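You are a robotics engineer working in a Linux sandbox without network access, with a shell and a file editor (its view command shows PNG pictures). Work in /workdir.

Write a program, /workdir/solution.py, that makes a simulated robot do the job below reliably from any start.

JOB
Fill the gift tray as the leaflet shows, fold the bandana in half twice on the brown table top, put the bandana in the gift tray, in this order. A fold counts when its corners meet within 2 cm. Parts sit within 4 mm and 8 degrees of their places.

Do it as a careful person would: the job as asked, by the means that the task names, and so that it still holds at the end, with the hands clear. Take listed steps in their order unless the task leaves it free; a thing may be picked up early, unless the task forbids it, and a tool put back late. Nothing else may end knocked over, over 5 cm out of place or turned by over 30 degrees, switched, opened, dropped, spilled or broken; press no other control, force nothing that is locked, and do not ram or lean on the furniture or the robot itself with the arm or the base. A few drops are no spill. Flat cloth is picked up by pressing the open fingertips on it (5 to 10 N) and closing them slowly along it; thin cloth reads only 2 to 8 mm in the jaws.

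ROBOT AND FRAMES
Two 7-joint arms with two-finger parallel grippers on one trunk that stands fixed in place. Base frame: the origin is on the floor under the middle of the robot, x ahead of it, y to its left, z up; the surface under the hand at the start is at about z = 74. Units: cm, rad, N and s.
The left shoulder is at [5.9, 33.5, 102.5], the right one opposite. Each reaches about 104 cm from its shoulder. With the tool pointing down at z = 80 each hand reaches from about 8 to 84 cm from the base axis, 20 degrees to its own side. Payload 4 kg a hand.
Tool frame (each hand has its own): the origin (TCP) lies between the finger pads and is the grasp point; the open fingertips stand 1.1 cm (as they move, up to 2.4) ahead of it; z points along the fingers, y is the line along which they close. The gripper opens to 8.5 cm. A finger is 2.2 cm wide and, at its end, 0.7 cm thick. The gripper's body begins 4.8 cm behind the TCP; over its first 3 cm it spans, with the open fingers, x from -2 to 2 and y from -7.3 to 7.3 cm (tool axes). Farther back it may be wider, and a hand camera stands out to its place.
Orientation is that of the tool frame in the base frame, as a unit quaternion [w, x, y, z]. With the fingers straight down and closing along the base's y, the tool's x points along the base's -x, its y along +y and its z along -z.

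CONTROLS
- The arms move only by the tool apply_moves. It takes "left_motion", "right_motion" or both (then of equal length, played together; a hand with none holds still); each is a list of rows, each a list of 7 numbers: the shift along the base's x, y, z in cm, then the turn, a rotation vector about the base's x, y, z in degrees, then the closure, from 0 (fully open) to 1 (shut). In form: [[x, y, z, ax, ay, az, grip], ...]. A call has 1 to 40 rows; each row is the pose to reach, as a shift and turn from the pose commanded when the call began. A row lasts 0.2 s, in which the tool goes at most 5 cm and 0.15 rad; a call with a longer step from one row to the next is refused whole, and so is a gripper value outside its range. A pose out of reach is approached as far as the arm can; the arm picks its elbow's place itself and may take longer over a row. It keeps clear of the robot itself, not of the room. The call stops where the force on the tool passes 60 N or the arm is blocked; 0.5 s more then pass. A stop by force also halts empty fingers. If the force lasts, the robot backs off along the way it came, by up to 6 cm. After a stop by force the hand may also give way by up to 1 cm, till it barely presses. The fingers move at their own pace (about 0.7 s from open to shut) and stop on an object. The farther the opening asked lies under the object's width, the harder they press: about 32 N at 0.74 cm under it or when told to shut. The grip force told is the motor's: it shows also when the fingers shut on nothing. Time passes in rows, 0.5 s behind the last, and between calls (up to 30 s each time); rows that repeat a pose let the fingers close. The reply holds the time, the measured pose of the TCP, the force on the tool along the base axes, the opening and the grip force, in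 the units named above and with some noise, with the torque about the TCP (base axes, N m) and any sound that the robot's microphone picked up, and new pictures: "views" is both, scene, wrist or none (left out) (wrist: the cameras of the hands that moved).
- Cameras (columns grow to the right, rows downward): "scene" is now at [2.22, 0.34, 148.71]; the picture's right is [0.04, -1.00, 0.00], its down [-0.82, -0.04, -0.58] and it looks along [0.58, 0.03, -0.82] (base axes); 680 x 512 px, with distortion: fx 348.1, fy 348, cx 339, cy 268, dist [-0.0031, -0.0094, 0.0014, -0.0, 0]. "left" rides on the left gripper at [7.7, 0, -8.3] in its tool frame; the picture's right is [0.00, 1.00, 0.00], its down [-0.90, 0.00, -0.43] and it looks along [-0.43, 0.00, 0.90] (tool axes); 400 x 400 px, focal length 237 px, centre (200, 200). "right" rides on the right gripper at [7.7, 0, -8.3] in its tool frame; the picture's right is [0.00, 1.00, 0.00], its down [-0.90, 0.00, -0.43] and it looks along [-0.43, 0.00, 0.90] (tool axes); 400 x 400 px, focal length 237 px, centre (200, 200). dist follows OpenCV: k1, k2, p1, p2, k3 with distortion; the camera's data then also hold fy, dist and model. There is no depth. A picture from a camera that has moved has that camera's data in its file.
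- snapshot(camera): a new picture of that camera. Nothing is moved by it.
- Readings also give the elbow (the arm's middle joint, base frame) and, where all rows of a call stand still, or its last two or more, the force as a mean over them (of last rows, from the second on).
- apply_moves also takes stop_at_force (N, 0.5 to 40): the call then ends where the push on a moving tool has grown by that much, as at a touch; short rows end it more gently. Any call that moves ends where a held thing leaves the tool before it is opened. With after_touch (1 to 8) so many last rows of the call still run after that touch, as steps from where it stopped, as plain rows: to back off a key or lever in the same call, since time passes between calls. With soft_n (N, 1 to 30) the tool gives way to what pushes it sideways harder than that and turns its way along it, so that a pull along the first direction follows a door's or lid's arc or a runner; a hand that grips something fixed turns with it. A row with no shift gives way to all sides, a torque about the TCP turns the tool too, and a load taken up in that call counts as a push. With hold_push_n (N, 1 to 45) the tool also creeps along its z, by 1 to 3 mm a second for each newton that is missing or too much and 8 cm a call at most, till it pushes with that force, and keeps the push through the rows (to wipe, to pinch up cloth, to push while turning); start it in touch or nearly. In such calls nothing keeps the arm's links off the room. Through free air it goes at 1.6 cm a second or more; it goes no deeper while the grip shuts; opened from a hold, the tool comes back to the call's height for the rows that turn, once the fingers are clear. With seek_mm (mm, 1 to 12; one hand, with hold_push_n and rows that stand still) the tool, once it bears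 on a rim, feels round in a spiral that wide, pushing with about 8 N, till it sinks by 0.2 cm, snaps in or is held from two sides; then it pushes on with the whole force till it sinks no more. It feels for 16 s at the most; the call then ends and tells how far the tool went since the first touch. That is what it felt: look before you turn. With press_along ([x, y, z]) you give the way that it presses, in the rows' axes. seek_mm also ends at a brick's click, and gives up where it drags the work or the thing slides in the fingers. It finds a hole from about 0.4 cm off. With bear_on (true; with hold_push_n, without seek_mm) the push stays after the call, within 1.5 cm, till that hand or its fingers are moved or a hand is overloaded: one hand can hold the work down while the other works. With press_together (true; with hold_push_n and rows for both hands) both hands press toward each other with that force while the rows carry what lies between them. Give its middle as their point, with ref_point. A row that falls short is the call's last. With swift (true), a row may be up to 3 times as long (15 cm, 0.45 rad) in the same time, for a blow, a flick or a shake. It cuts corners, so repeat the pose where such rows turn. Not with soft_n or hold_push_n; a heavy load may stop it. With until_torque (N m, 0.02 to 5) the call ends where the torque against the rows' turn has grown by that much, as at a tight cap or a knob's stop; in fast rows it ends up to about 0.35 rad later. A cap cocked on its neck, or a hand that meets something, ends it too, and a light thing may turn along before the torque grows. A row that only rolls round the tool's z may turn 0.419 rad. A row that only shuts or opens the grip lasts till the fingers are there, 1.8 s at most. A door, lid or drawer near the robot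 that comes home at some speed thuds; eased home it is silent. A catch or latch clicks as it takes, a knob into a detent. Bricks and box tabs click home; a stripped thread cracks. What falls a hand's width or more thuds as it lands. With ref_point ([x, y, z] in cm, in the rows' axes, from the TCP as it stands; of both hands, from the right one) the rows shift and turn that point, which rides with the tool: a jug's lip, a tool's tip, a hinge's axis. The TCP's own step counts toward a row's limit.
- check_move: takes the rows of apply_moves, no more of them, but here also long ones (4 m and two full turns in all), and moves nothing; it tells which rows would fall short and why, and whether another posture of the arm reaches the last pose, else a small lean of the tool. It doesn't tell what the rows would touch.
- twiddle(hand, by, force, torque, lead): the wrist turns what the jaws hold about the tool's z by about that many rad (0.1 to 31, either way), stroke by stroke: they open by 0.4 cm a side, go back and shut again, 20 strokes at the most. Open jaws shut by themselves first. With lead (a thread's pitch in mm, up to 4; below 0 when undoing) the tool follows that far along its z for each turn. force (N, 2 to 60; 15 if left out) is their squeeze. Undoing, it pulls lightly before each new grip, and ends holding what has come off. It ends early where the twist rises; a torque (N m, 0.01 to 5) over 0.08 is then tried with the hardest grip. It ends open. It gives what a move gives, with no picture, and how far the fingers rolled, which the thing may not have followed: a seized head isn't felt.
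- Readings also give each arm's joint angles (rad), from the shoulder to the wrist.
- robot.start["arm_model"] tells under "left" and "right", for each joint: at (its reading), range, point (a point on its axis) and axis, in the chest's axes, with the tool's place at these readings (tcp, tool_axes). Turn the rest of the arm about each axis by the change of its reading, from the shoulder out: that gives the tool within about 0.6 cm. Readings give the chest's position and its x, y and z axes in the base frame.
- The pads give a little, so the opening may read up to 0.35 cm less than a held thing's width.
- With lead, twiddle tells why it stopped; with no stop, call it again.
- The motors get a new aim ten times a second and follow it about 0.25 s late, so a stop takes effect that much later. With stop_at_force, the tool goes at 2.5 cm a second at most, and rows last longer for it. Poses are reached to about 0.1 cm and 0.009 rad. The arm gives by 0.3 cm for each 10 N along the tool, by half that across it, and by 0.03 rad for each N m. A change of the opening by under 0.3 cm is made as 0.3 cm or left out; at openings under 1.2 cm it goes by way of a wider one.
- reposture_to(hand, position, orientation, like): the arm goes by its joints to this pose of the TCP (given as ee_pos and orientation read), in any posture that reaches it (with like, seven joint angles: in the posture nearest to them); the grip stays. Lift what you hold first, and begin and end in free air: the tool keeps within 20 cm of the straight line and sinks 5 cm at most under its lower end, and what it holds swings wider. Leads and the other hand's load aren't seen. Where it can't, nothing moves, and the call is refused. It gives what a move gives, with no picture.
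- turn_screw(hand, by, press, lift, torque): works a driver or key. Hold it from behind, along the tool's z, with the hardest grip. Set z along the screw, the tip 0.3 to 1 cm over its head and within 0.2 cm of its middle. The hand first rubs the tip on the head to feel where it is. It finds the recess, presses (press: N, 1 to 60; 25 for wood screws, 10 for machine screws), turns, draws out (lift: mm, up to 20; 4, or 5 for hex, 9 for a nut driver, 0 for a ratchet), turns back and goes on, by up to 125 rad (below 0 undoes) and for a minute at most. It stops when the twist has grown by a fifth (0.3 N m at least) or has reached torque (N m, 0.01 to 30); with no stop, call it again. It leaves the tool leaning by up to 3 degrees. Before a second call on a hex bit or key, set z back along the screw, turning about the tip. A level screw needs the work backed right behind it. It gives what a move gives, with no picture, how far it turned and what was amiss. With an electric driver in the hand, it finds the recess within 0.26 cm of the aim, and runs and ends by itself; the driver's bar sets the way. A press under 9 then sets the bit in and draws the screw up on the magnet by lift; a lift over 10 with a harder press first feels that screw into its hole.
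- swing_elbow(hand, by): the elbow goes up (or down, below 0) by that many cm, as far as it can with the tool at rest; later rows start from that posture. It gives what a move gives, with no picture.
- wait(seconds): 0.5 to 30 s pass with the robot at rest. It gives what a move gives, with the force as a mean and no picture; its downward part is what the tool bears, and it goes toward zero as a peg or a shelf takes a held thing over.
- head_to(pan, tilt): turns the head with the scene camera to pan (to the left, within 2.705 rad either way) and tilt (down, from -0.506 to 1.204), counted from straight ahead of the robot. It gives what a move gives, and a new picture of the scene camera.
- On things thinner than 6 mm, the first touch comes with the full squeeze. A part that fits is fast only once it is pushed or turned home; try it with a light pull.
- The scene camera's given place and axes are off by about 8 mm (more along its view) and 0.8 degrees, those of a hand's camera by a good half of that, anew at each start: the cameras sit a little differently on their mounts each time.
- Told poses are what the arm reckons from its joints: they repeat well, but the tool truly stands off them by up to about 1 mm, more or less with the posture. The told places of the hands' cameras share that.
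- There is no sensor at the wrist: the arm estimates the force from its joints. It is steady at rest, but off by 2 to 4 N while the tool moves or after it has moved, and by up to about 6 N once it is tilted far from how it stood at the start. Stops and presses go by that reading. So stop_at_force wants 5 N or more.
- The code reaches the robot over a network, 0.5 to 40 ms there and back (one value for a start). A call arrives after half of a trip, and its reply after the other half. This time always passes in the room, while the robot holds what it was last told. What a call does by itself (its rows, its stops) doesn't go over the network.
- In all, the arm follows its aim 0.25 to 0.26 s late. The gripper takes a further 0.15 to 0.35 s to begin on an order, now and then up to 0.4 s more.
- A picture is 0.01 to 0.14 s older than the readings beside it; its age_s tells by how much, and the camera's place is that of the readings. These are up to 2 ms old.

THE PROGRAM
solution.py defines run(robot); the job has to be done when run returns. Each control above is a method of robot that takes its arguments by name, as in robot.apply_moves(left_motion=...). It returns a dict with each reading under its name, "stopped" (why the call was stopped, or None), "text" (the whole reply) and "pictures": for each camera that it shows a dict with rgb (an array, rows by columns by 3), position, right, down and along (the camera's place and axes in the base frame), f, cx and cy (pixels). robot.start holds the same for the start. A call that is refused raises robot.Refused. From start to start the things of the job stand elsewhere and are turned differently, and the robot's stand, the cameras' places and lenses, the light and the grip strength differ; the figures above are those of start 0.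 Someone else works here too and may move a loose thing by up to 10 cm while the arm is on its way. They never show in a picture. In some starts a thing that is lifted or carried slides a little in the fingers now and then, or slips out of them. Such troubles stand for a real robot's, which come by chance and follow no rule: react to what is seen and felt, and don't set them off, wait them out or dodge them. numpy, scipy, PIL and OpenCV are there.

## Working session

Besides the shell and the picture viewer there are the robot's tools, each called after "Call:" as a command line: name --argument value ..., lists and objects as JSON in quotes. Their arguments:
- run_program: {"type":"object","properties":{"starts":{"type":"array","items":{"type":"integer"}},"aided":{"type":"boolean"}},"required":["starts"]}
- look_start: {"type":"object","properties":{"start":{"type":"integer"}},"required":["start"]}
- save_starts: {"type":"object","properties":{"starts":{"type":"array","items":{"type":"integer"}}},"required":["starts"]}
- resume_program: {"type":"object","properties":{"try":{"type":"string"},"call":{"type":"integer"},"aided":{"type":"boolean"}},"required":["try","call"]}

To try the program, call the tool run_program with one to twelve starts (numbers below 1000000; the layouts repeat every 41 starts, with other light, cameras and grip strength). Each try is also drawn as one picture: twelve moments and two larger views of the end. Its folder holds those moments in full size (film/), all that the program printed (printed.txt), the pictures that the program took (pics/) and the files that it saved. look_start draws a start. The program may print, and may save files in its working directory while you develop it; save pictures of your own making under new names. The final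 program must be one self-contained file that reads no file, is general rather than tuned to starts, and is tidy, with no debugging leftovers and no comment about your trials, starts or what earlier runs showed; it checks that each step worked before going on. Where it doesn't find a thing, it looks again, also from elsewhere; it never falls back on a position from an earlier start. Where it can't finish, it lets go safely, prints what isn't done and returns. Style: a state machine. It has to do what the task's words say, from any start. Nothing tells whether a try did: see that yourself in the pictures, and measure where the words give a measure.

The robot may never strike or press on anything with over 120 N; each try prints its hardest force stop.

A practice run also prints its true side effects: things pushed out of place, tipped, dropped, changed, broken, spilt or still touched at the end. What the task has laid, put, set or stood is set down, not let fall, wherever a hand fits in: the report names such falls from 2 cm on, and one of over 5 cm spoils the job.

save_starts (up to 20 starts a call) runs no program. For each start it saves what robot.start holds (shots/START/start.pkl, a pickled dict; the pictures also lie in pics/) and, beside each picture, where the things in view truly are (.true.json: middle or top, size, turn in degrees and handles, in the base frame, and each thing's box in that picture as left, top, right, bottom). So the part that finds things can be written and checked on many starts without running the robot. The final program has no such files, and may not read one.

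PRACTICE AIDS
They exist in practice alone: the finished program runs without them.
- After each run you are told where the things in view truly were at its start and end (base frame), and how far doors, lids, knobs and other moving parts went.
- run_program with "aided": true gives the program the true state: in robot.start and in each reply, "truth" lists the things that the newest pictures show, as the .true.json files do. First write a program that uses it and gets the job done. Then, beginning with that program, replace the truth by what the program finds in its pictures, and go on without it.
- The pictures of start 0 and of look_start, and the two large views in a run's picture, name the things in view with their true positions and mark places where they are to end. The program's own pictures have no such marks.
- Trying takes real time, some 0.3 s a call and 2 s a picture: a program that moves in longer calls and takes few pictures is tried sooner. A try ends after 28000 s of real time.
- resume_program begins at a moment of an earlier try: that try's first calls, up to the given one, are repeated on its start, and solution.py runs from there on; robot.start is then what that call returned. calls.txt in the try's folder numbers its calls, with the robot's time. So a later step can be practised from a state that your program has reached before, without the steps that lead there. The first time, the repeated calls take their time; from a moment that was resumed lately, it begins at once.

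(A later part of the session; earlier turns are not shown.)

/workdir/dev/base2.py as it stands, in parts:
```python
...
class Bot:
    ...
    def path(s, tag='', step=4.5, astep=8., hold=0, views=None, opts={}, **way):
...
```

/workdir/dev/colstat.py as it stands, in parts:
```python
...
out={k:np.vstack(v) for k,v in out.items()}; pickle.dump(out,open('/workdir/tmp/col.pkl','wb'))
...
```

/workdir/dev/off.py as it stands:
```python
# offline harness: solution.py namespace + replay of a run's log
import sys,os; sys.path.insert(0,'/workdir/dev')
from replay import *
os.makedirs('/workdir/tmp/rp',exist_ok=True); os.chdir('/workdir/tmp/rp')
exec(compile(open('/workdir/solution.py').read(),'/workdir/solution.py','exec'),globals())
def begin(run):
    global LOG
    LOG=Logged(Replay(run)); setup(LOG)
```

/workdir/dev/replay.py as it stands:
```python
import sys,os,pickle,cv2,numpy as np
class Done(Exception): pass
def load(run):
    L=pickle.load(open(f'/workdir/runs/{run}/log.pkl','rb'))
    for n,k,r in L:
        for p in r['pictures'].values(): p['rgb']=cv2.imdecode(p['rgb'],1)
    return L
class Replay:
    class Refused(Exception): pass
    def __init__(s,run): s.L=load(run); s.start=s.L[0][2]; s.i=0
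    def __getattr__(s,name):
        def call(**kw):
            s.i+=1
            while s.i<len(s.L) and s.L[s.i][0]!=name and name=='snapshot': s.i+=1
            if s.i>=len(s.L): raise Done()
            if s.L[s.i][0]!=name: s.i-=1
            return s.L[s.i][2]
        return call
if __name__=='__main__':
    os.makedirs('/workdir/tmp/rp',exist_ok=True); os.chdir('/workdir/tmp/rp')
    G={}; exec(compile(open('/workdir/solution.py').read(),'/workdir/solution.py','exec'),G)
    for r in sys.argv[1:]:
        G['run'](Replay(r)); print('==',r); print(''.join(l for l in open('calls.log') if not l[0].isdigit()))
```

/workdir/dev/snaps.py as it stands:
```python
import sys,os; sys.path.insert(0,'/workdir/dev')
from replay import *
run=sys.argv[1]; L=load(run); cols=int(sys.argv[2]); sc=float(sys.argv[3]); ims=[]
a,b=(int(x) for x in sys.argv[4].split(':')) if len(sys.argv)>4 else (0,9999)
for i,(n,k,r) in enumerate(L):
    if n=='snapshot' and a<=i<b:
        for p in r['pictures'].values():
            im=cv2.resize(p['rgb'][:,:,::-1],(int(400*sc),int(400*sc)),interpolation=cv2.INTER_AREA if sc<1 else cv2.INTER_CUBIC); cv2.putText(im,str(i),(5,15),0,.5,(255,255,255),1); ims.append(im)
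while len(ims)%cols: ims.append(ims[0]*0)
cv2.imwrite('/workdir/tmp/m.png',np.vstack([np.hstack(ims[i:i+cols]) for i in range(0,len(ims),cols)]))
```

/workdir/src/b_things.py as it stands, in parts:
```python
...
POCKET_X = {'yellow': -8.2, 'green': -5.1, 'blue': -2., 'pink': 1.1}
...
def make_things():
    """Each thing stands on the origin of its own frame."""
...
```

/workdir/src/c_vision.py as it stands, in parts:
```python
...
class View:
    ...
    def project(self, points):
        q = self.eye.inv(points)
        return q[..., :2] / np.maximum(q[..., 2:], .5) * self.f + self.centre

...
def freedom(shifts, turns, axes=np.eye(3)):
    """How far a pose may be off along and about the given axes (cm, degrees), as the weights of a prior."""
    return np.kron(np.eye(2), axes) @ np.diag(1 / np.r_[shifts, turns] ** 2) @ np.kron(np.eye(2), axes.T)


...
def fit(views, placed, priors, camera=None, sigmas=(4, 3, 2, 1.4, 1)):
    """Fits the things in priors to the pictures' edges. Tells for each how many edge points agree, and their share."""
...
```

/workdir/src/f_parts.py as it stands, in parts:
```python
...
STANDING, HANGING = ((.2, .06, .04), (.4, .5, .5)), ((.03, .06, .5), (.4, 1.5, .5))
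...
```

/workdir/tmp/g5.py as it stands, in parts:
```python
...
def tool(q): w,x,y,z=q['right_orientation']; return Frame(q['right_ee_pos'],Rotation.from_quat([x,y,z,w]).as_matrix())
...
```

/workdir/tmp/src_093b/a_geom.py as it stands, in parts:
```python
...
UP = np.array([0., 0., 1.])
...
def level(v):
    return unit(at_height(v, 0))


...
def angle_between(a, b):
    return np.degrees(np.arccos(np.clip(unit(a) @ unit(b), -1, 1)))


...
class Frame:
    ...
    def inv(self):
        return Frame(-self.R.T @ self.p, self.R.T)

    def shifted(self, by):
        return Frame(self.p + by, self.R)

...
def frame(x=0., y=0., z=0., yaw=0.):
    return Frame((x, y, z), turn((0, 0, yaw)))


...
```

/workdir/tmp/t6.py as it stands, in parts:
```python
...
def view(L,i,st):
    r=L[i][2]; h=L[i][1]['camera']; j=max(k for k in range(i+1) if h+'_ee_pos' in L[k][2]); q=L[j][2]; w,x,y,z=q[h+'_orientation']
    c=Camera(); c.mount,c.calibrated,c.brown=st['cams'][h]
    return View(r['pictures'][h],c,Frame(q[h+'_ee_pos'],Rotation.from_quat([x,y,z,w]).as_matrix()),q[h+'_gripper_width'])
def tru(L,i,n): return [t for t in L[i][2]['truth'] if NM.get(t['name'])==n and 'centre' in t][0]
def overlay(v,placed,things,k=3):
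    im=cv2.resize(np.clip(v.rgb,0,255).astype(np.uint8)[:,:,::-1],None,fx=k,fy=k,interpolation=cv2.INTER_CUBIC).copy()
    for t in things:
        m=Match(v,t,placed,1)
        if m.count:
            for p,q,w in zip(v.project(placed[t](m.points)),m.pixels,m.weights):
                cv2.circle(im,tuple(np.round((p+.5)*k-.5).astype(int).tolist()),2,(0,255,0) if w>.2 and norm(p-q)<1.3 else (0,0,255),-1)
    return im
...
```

View /workdir/tmp/m.png

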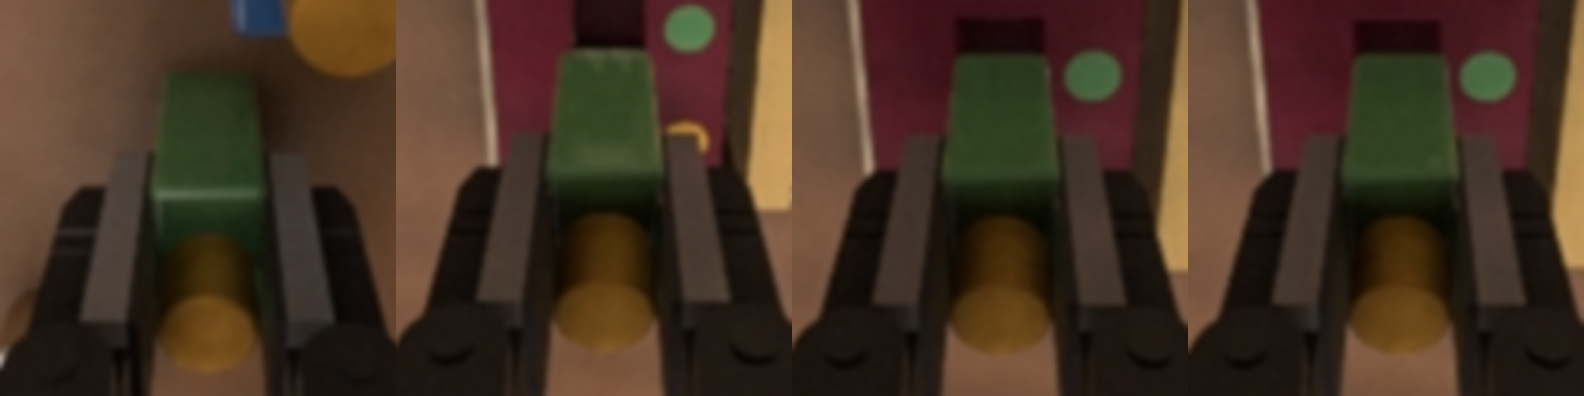

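```bash
cd /workdir; cat > tmp/h2.py <<'E'
import sys,re,glob; sys.path.insert(0,'/workdir/dev'); sys.path.insert(0,'/workdir/tmp')
from off import *
from t6 import *
H={'pot':1.6,'gold ring':.7,'silver ring':.7}
T=make_things(); ims=[]
for run in sys.argv[1:]:
    L=load(run); S=pickle.load(open(f'/workdir/runs/{run}/states.pkl','rb')); lines=open(f'/workdir/runs/{run}/calls.log').read().split('\n')
    for k,l in enumerate(lines):
        if l.startswith('STATE'): name=' '.join(l.split()[2:-1])
        if l.startswith('  take') and 'snaps' in lines[k+1] and name in POCKET_X:
            i=int(lines[k+1].split()[0]); st=S[max(q for q in S if q<=i)]; v=view(L,i,st); t=tru(L,i,name); th=T[name]
            if t['tilt']>5: continue
            # average of the truth in the tool over this and the next pictures
            js=[j for j in range(i,i+7) if L[j][0]=='snapshot']; tt=[]
            for j in js:
                try: tt.append(view(L,j,st).tool.inv(tru(L,j,name)['centre']))
                except IndexError: pass
            pose=frame(*t['centre'][:2],74,t['yaw']); tool=v.tool; out=[]
            ax=level(tool.R[:,0]); pose=pose.shifted(ax*(np.mean(tt,0)[0]-tt[0][0]))
            w=freedom(*STANDING,np.c_[np.cross(tool.R[:,1],UP),tool.R[:,1],UP])
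            for d in (-.2,-.1,0,.1,.2):
                p=pose.shifted(ax*d); placed={th:p}; a,s=fit([v],placed,{th:(p,w)})[th]; out.append('%5.2f/%.2f'%((placed[th].p-pose.p)@ax,s))
                if d==-.1:
                    im=overlay(v,placed,[th],3); u,q=(v.project(pose((0,0,2.5)))*3).astype(int); ims.append(im[q-130:q+130,u-80:u+80])
            print(run[4:],name[:4],i,'lean %2.0f'%angle_between(tool.R[:,2],-UP),'true',np.round(np.array(tt)[:,0],2),*out,lines[k+2][6:32])
while len(ims)%10: ims.append(ims[0]*0)
cv2.imwrite('/workdir/tmp/m.png',np.vstack([np.hstack(ims[i:i+10]) for i in range(0,len(ims),10)]))
E
python3 tmp/h2.py 121_start206 121_start207 121_start213 121_start230 121_start232 121_start237
```

```text
start206 yell 149 lean  0 true [0.13 0.1  0.03] -0.18/0.31 -0.03/0.77 -0.02/0.73 -0.02/0.73 -0.01/0.73  23 0.78 [0.01 0.03 0.  ] 
start206 gree 166 lean  0 true [0.24 0.06 0.15] -0.19/0.76 -0.18/0.76 -0.17/0.70 -0.17/0.73 -0.16/0.73  19 0.72 [-0.06  0.05  0. 
start206 gree 222 lean  0 true [-0.03 -0.09 -0.07] -0.01/0.89  0.00/0.95  0.01/0.95  0.03/0.95  0.03/0.95  34 0.95 [-0.02  0.06  0. 
start206 blue 239 lean  0 true [ 0.03  0.   -0.02] -0.02/0.65 -0.00/0.86  0.04/0.86  0.09/0.95  0.10/0.95  31 0.92 [-0.02  0.07 -0. 
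start206 pink 256 lean  0 true [ 0.04 -0.    0.05] -0.07/0.75 -0.07/0.78 -0.06/0.76 -0.06/0.78 -0.05/0.76  21 0.76 [-0.01  0.06 -0. 
start207 yell 59 lean  0 true [0.16 0.25 0.14] -0.18/0.87 -0.17/0.92 -0.16/0.97 -0.08/0.88 -0.07/0.91  29 0.87 [-0.02 -0.03 -0. 
start207 gree 76 lean  0 true [0.04 0.05 0.1 ] -0.12/0.81 -0.10/0.84 -0.08/0.81 -0.06/0.81 -0.04/0.84  24 0.83 [-0.08 -0.09 -0. 
start207 blue 93 lean  0 true [0.03 0.03 0.11] -0.07/0.86 -0.06/0.86 -0.05/0.84 -0.05/0.84 -0.04/0.81  28 0.86 [-0.   -0.08  0. 
start207 pink 110 lean 10 true [0.12 0.15] -0.11/0.77  0.01/0.82  0.01/0.94  0.01/0.94  0.02/0.94  29 0.94 [ 0.01 -0.06 -0. 
start207 pink 123 lean  0 true [0.04 0.09 0.08] -0.03/1.00 -0.02/1.00 -0.02/1.00 -0.01/1.00 -0.01/1.00  38 1.0 [-0.05  0.01  0.  
start213 yell 58 lean 20 true [-0.47 -0.36 -0.45] -0.04/0.35  0.12/0.92  0.13/0.92  0.13/0.96  0.13/0.93  25 0.96 [-0.08  0.03 -0.0
start213 gree 75 lean  0 true [0.16 0.14 0.2 ] -0.12/0.97 -0.12/0.97 -0.11/0.97 -0.11/0.97 -0.10/0.97  35 0.97 [-0.03  0.07  0. 
start213 blue 92 lean  0 true [0.18 0.14 0.12] -0.11/0.97 -0.10/0.97 -0.10/1.00 -0.10/1.00 -0.09/1.00  37 1.0 [0.01 0.09 0.01] [
start213 pink 109 lean  0 true [0.16 0.16 0.18] -0.15/0.95 -0.14/0.97 -0.13/0.97 -0.12/0.97 -0.11/0.97  28 0.86 [0.08 0.07 0.01] 
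start230 yell 71 lean 10 true [-0.01]  0.03/0.97  0.03/0.97  0.03/0.94  0.03/0.94  0.04/0.94  29 0.94 [ 0.05 -0.07  0.0
start230 yell 87 lean 20 true [-0.19 -0.22 -0.28]  0.08/0.90  0.08/0.97  0.08/0.97  0.08/0.97  0.08/0.97  24 0.93 [0.01 0.01 0.  ] 
start230 gree 109 lean  0 true [0.16 0.09 0.08] -0.08/0.97 -0.08/0.97 -0.08/0.97 -0.07/0.97 -0.07/0.97  34 0.97 [ 0.03 -0.11  0.0
start230 blue 126 lean  0 true [ 0.02 -0.08 -0.07] -0.10/0.86 -0.09/0.83 -0.08/0.80 -0.07/0.80 -0.06/0.86  21 0.79 [-0.15 -0.07 -0.0
start230 pink 143 lean  0 true [0.14 0.09 0.1 ] -0.12/0.95 -0.12/0.95 -0.11/0.95 -0.11/0.95 -0.11/0.95  33 0.95 [-0.02 -0.05 -0. 
start232 yell 86 lean 10 true [-0.09 -0.12 -0.12]  0.10/0.87  0.11/0.82  0.11/0.82  0.12/0.82  0.12/0.84  25 0.82 [ 0.07 -0.05  0.0
start232 gree 103 lean 10 true [-0.05] -0.04/0.91 -0.03/0.92 -0.02/0.92 -0.02/0.89 -0.01/0.92  33 0.95 [ 0.05 -0.08  0.0
start232 gree 119 lean  0 true [0.04 0.03 0.06] -0.47/0.75 -0.45/0.78 -0.27/0.68 -0.26/0.68  0.11/0.51  13 0.7 [-0.14 -0.02 -0.  
start232 blue 154 lean  0 true [-0.14]  0.03/0.87  0.04/0.87  0.04/0.84  0.04/0.92  0.05/0.84  29 0.87 [-0.07 -0.    0.0
start232 blue 170 lean  0 true [0.02 0.05 0.03] -0.41/0.92 -0.41/0.92 -0.21/0.62  0.02/0.61  0.04/0.59  15 0.74 [-0.14 -0.06 -0. 
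start232 pink 187 lean  0 true [ 0.11 -0.03] -0.16/0.79 -0.16/0.79 -0.15/0.76 -0.15/0.81 -0.14/0.76  27 0.86 [-0.03 -0.03 -0. 
start237 yell 70 lean  0 true [-0.05 -0.06 -0.06] -0.00/0.97 -0.00/0.97  0.00/0.92  0.01/0.97  0.01/0.92  35 0.97 [-0.01 -0.06 -0. 
start237 gree 88 lean  0 true [ 0.03 -0.    0.03] -0.05/1.00 -0.05/1.00 -0.04/1.00 -0.04/1.00 -0.04/1.00  38 1.0 [-0.03 -0.06  0.  
start237 blue 105 lean  0 true [-0.01  0.03  0.07] -0.05/0.95 -0.04/0.95 -0.04/0.95 -0.04/0.97 -0.03/0.95  37 1.0 [-0.01 -0.08  0.01
start237 pink 122 lean 20 true [-0.23 -0.18 -0.15] -0.16/0.93 -0.15/0.89 -0.15/0.89 -0.14/0.89  0.22/0.53  21 0.89 [-0.07 -0.05 -0.0
```

View /workdir/tmp/m.png

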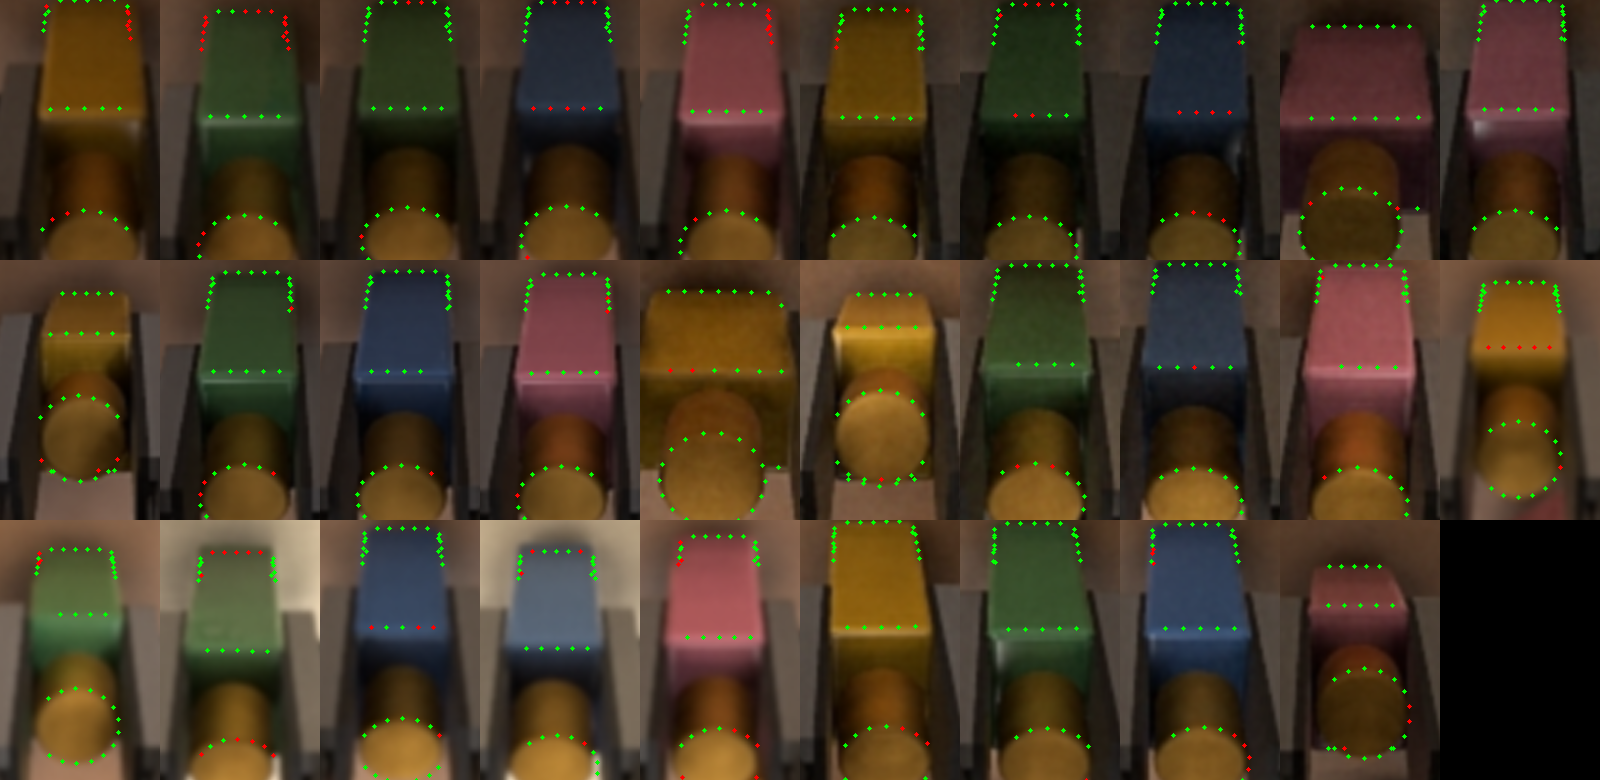

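```bash
cd /workdir; grep -vE '^(  File|Traceback|    |<run)' runs/121_start232/calls.log | sed -n '/STATE take_part pink 0/,/STATE find_parts pink 1/p' | cut -c1-200 | head -90; python3 dev/snaps.py 121_start232 4 1 186:212
```

```text
STATE take_part pink 0
  plan pink 0.9 [0.  0.  4.4] lean [0. 0.] [0.07 0.02] yaw 128 166
182 apply t302.1 r515  r[12] [ 50.94 -28.95  85.41] F[-0.3, -1.2, 2.6] w3.32 g0.2 q[ 0.6  0.9 -0.6] 
183 snaps t0.0 r515 camera=right 
  confirm pink 85 0.99 [-0.    0.02  0.  ]
  confirm pot 48 0.94 [ 0.06 -0.    0.  ]
184 apply t302.9 r517  r[1] [ 51.   -28.78  82.45] F[-2.0, -1.0, 3.3] w3.32 g0.0 q[ 0.6  0.8 -0.5] 
185 apply t305.4 r520 stop_at_force=7 r[10] [ 50.98 -28.91  78.37] F[0.0, -0.2, 2.6] w3.32 g0.1 q[ 0.5  0.7 -0.4] 
186 apply t307.2 r522  r[1] [ 50.97 -28.89  78.43] F[-0.5, -1.0, 2.3] w1.61 g17.2 q[ 0.5  0.7 -0.4] 
  take [ 0.01 -0.06 -0.05] width 1.61 17.2
187 snaps t0.0 r523 camera=right 
  held 27 0.86 [-0.03 -0.03 -0.  ] [-0.13  0.04  0.01]
188 apply t308.2 r524  r[2] [ 51.04 -28.87  79.96] F[-0.7, 0.1, -0.1] w1.61 g17.3 q[ 0.6  0.8 -0.4] 
STATE seat_part pink 0
189 apply t311.6 r530  r[14] [ 55.92 -66.52  86.38] F[0.1, -1.1, 0.9] w1.27 g2.2 q[0.5 1.2 0.6] 
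190 snaps t0.0 r531 camera=right 
seat_part: the pink has slipped from the fingers
! seat_part pink the pink has slipped from the fingers
STATE recover pink 0
191 apply t313.0 r532  r[1] [ 55.95 -66.51  86.43] F[0.7, -0.7, 1.5] w4.28 g0.0 q[0.5 1.2 0.6] 
192 apply t314.7 r534  r[6] [ 55.92 -66.57  93.46] F[0.5, -0.5, 0.8] w4.28 g0.1 q[0.5 1.4 0.6] 
193 repos t315.5 r536 hand=lef[-0.4   0.34  0.88  1.72 -0.28  1.21  0.31] 
194 repos t317.9 r539 hand=rig[-0.41  0.33  0.86  1.72 -0.27  1.21  0.3 ] 
195 apply t320.4 r541  r[9] [ 59.52 -55.94  97.96] F[0.0, -0.7, 0.6] w4.28 g0.0 q[ 0.7  1.5 -0.4] 
196 snaps t0.0 r542 camera=right 
  confirm tray 63 0.97 [-0.09  0.02 -0.  ]
STATE find_parts pink 0
197 apply t321.8 r544  r[4] [ 55.94 -66.61  91.02] F[0.0, -0.6, 1.8] w4.28 g0.1 q[ 0.7  1.3 -0.1] 
198 snaps t0.0 r545 camera=right 
199 apply t323.4 r547  r[4] [ 55.93 -66.53  98.05] F[-0.5, -0.6, 2.3] w4.28 g0.1 q[ 0.8  1.5 -0.6] 
200 snaps t0.0 r547 camera=right 
201 apply t328.0 r553  r[19] [ 53.44 -56.99 100.03] F[-0.2, -0.8, 0.0] w4.28 g0.0 q[0.3 1.3 1.5] 
202 snaps t0.0 r554 camera=right 
203 apply t333.1 r560  r[21] [ 69.19 -55.53  99.55] F[-1.8, 0.2, 1.2] w4.28 g0.1 q[ 0.8  1.4 -1.1] 
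204 snaps t0.0 r561 camera=right 
205 apply t335.7 r565  r[8] [ 53.42 -32.91 100.03] F[0.6, -0.6, 1.6] w4.28 g0.1 q[ 0.8  1.3 -1. ] 
206 snaps t0.0 r566 camera=right 
207 apply t340.9 r573  r[22] [ 68.95 -33.12  99.58] F[0.1, -1.6, 1.3] w4.28 g0.1 q[0.1 1.2 1.5] 
208 snaps t0.0 r574 camera=right 
209 apply t343.4 r577  r[8] [ 53.42  -8.9  100.01] F[1.4, -1.5, 1.0] w4.28 g0.0 q[-0.   1.3  1.4] 
210 snaps t0.0 r578 camera=right 
211 apply t348.2 r585  r[20] [ 68.52 -10.54  99.64] F[-1.6, -0.9, 1.4] w4.28 g0.0 q[ 0.6  1.4 -1. ] 
212 apply t349.1 r586  r[2] [ 69.24 -10.52  99.51] F[-1.8, -1.8, 2.0] w4.28 g0.1 q[ 0.6  1.4 -1.2] 
213 snaps t0.0 r587 camera=right 
214 apply t351.6 r590  r[8] [50.14 11.76 99.69] F[0.4, -0.8, 1.4] w4.28 g0.0 q[ 0.5  1.3 -1.2] 
215 snaps t0.0 r591 camera=right 
216 apply t356.5 r598  r[20] [66.3   9.85 98.44] F[-1.1, -1.4, 3.2] w4.28 g0.1 q[-0.   1.2  1.4] 
217 snaps t0.0 r599 camera=right 
find_parts: the pink is nowhere to be seen
! find_parts pink the pink is nowhere to be seen
STATE recover pink 1
218 apply t358.3 r601  l[1] [ 25.99  67.99 100.01] F[-0.3, -1.8, 0.6] w2.36 g0.1 q[0.9 1.2 0.3] r[1] [66.31  9.84 98.47] F[-1.1, -1.3, 3.0] w2.36 g0.1 q[-0.   1.2  1.4] 
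219 repos t359.1 r602 hand=lef[-0.4   0.34  0.88  1.72 -0.28  1.21  0.31] 
220 repos t363.1 r607 hand=rig[-0.41  0.34  0.87  1.72 -0.27  1.22  0.3 ] 
221 apply t365.4 r610  r[9] [ 59.48 -55.96  97.95] F[-1.1, 0.8, 0.3] w2.36 g0.1 q[ 0.7  1.5 -0.3] 
222 snaps t0.0 r611 camera=right 
  confirm tray 58 0.98 [ 0.04  0.02 -0.  ]
STATE find_parts pink 1
```

View /workdir/tmp/m.png

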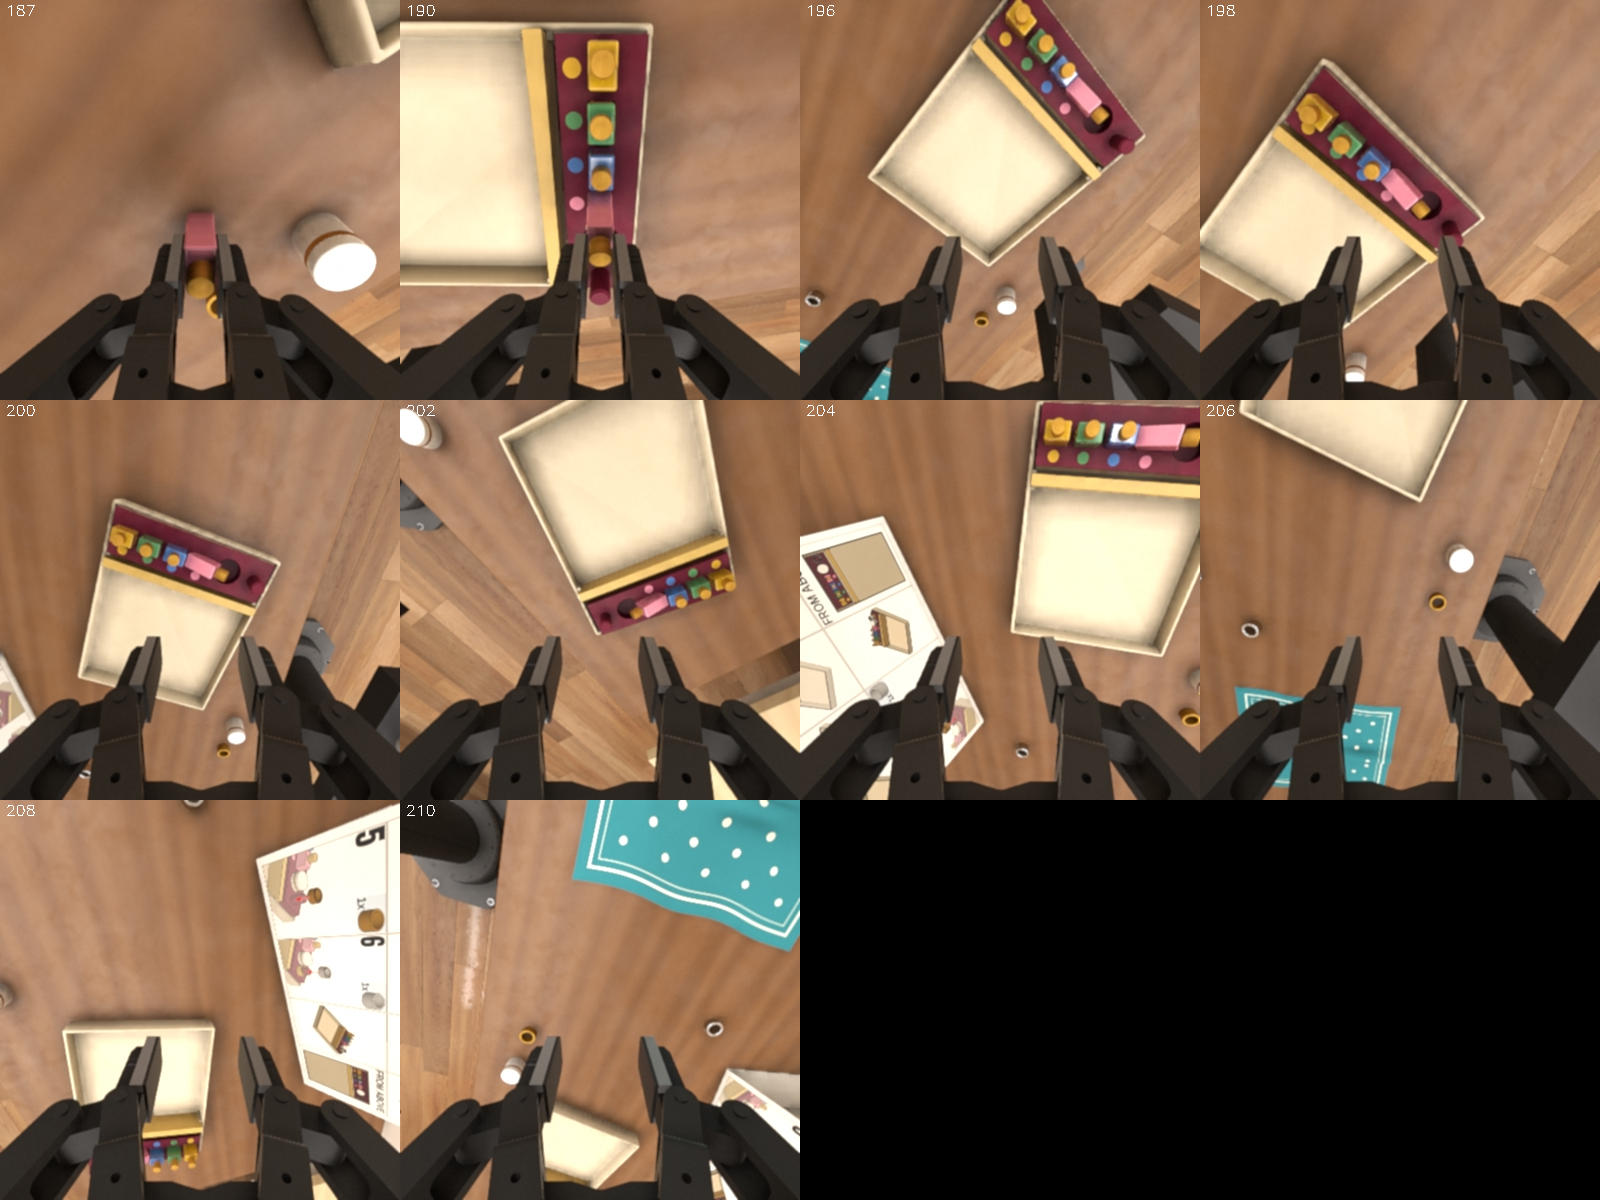

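```bash
cd /workdir; grep -vE '^(  File|Traceback|    |<run)' runs/121_start229/calls.log | sed -n '/STATE take_part divider 0/,/STATE take_part divider 3/p' | cut -c1-200 | head -70; python3 dev/snaps.py 121_start229 4 1 24:70; grep -h "left the tool" runs/*/calls.log | grep -E '^[0-9]+ apply' | cut -c1-175; for d in runs/*; do n=$(grep -cE '^[0-9]+ apply.*left the tool' $d/calls.log 2>/dev/null); m=$(grep -c '^STATE seat_part' $d/calls.log 2>/dev/null); [ "${m:-0}" -gt 4 ] && echo -n "$(basename $d):$n/$m "; done
```

```text
STATE take_part divider 0
  plan divider 10.6 [-2.2   0.    4.16] lean [31.14  7.37] [0. 0.] yaw 103 162
25 apply t62.5 r122  r[23] [78.85 -1.47 83.82] F[0.1, 0.1, 0.0] w4.04 g0.0 q[ 0.8  0.7 -1.3] 
26 snaps t0.0 r123 camera=right 
  confirm divider 135 0.96 [0.03 0.04 0.  ]
27 apply t63.4 r124  r[1] [80.41 -1.17 81.34] F[0.3, -2.1, -1.2] w4.04 g0.0 q[ 0.7  0.7 -1.3] 
28 apply t65.9 r127 stop_at_force=7 r[10] [82.47 -0.55 77.9 ] F[1.2, -1.7, 1.0] w4.04 g0.1 q[ 0.7  0.7 -1.4] 
29 apply t67.2 r128  r[1] [82.46 -0.52 77.97] F[1.1, -1.8, 2.2] w1.2 g37.6 q[ 0.7  0.7 -1.4] 
  take [-0.02  0.04 -0.01] width 1.2 37.6
30 snaps t0.0 r129 camera=right 
  held 36 0.93 [ 0.    0.03 -0.01] [-0.13 -0.    0.12]
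31 apply t68.2 r131  r[2] [82.51 -0.61 79.39] F[1.0, 0.3, -0.4] w1.2 g37.8 q[ 0.8  0.7 -1.4] 
STATE seat_part divider 0
32 apply t69.7 r134  r[14] [80.46 -4.46 89.31] F[1.4, 0.0, 2.2] w0.0 g26.5 q[ 0.7  0.9 -1.2] stopped in row 5 (right hand): the held thing left the tool; the commanded pose is now the
seat_part: the right hand was stopped: stopped in row 5 (right hand): the held thing left the tool; the commanded pose is now the measured one
! seat_part divider the right hand was stopped: stopped in row 5 (right hand): the held thing left the tool; t
STATE recover divider 0
33 apply t71.0 r135  r[1] [80.43 -4.47 89.31] F[0.6, 0.1, 0.3] w4.32 g0.0 q[ 0.7  0.9 -1.2] 
34 apply t72.8 r137  r[6] [80.47 -4.5  96.36] F[-0.3, -1.9, 1.8] w4.32 g0.1 q[ 0.7  1.1 -1.3] 
35 repos t73.5 r137 hand=left [-0.43  0.34  0.84  1.71 -0.26  1.22  0.3 ] 
36 repos t78.8 r143 hand=right[-0.41  0.34  0.87  1.72 -0.27  1.22  0.3 ] 
37 apply t81.8 r147  r[12] [ 62.3  -36.83  97.94] F[0.2, 1.2, 0.0] w4.32 g0.0 q[ 0.7  1.4 -0.7] 
38 snaps t0.0 r148 camera=right 
  confirm tray 84 0.99 [ 0.01  0.03 -0.01]
STATE find_parts divider 0
39 apply t85.0 r152  r[9] [75.01 -6.62 89.98] F[0.2, -1.5, 0.7] w4.32 g0.1 q[ 0.6  1.  -1.1] 
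40 snaps t0.0 r153 camera=right 
  found divider 0.91 42 0.38 [84.77  1.74 74.  ] -86.1 [-0.  0.  1.]
  found divider 0.98 90 0.9 [82.84  1.79 74.6 ] 103.4 [0. 1. 0.]
  found divider 0.91 52 0.51 [83.94  0.7  75.3 ] 98.8 [-0.13  0.    0.99]
  found divider 0.94 57 0.6 [83.08  1.08 76.6 ] 102.8 [0. 0. 1.]
  confirm divider 89 0.89 [ 0.  0. -0.]
STATE fetch_tray divider 0
STATE next_part divider 0
STATE take_part divider 1
STATE push_part divider 0
41 apply t94.4 r167  r[17] [88.39  4.01 80.46] F[-0.2, -2.7, 0.2] w5.88 g0.2 q[0.2 0.4 0.2] 
42 apply t96.3 r170 stop_at_force=7 r[9] [88.37  3.94 78.45] F[-1.8, -1.7, 1.1] w5.88 g0.0 q[0.2 0.3 0.2] stopped in row 7 (right hand): the force on the tool changed by as much as was asked; the 
43 apply t98.0 r171  r[5] [89.31  4.37 85.46] F[0.4, -2.7, -0.1] w5.88 g0.0 q[0.2 0.5 0.2] 
! pushed divider [88.37  3.92 76.48] [88.37  3.94 78.45] [40.98 18.59]
STATE take_part divider 2
44 apply t100.3 r174  r[9] [77.6  -0.65 89.96] F[0.1, 0.0, -0.1] w5.88 g0.0 q[0.3 1.1 0.1] 
45 snaps t0.0 r175 camera=right 
  found divider 0.97 36 0.3 [85.47  1.38 74.  ] 103.3 [-0. -0.  1.]
  found divider 0.99 122 1.0 [82.84  1.78 74.59] 103.4 [0. 1. 0.]
  found divider 0.9 33 0.3 [84.6  3.9 75.3] 101.9 [-0.13 -0.    0.99]
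  found divider 0.96 34 0.28 [85.2   0.24 76.6 ] 103.4 [-0. -0.  1.]
  confirm divider 122 1.0 [ 0.    0.   -0.01]
STATE push_part divider 1
46 apply t106.9 r185  r[10] [87.83  3.7  80.46] F[-0.6, -2.5, 1.4] w5.88 g0.2 q[0.2 0.3 0.2] 
47 apply t109.2 r189 stop_at_force=7 r[9] [87.88  3.72 76.59] F[-3.6, -2.1, 2.0] w5.88 g0.4 q[0.1 0.3 0.2] 
48 apply t112.5 r195 stop_at_force=10 r[14] [81.59  0.82 76.41] F[1.3, -1.0, 0.8] w5.88 g0.2 q[-0.   0.   0.3] 
49 apply t114.0 r197  r[5] [82.44  1.26 83.3 ] F[0.5, -2.7, -0.3] w5.88 g0.0 q[0.1 0.2 0.3] 
! pushed divider [87.91  3.7  76.48] [81.59  0.82 76.41] [40.98 18.59]
STATE take_part divider 3
7 apply t387.5 r41  l[15] [55.47 23.85 80.06] F[-1.4, 0.3, 0.8] w0.0 g30.7 q[0.4 0.8 0.1] r[15] [43.67 24.01 80.15] F[-2.4, 2.0, 0.3] w0.21 g14.1 q[-0.6  1.1  1.5] stopped in 
132 apply t234.5 r335  r[16] [ 82.97 -15.7   88.96] F[-0.6, -0.9, 1.4] w2.85 g0.0 q[0.5 1.1 0.1] stopped in row 4 (right hand): the held thing left the tool; the commanded pos
86 apply t178.3 r285  r[24] [ 55.58 -17.13  88.97] F[-2.0, 1.0, -0.6] w1.27 g0.2 q[0.  1.  0.6] stopped in row 9 (right hand): the held thing left the tool; the commanded pose
117 apply t226.2 r349  r[22] [73.35 -8.15 89.16] F[-0.1, 1.9, -1.1] w1.24 g0.1 q[0.1 1.  0.7] stopped in row 6 (right hand): the held thing left the tool; the commanded pose i
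183 apply t321.7 r472  r[2] [ 42.19 -21.14  78.24] F[0.0, 0.1, 0.1] w2.24 g0.1 q[ 0.6  0.6 -0.3] stopped in row 2 (right hand): the held thing left the tool; the commanded pos
68 apply t157.6 r245  r[18] [ 68.95 -14.2   88.96] F[0.0, -0.4, 0.0] w1.32 g0.2 q[ 0.3  1.  -0.2] stopped in row 5 (right hand): the held thing left the tool; the commanded po
32 apply t69.7 r134  r[14] [80.46 -4.46 89.31] F[1.4, 0.0, 2.2] w0.0 g26.5 q[ 0.7  0.9 -1.2] stopped in row 5 (right hand): the held thing left the tool; the commanded pose is
73 apply t154.6 r253  r[4] [ 78.4  -28.19  88.83] F[-1.1, 0.4, -0.5] w2.07 g0.0 q[ 0.6  1.3 -0.1] stopped in row 4 (right hand): the held thing left the tool; the commanded po
196 apply t321.6 r541  r[16] [ 64.07 -20.11  89.03] F[0.8, -0.4, -0.2] w2.19 g0.0 q[ 0.7  1.  -0.5] stopped in row 7 (right hand): the held thing left the tool; the commanded 
56 apply t130.0 r228  r[13] [ 61.84 -34.98  89.57] F[-0.6, 0.1, 0.3] w5.27 g0.1 q[ 0.7  1.2 -0.8] stopped in row 5 (right hand): the held thing left the tool; the commanded po
105 apply t202.6 r345  r[14] [ 64.89 -56.96  89.04] F[0.1, -1.1, 1.3] w1.24 g0.0 q[0.4 1.  0.2] stopped in row 10 (right hand): the held thing left the tool; the commanded pos
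156 apply t267.4 r457  r[18] [ 58.91 -65.06  88.91] F[0.0, -0.2, 1.6] w1.21 g0.0 q[0.5 1.3 0.6] stopped in row 16 (right hand): the held thing left the tool; the commanded pos
085_start2:0/10 085_start6:0/9 092_start14:0/10 092_start2:0/10 092_start21:0/7 092_start4:0/9 093_start48:0/14 093_start50:0/9 093_start55:0/9 093_start57:0/9 093_start62:0/9 110_start103:0/10 110_start47:0/10 111_start111:1/10 111_start41:0/9 111_start74:0/9 111_start99:0/9 112_start10:0/9 112_start11:3/11 112_start12:0/9 112_start13:0/9 112_start15:0/9 113_start16:0/7 121_start206:0/10 121_start207:0/9 121_start213:0/9 121_start230:2/10 121_start232:3/9 121_start237:0/9 
```

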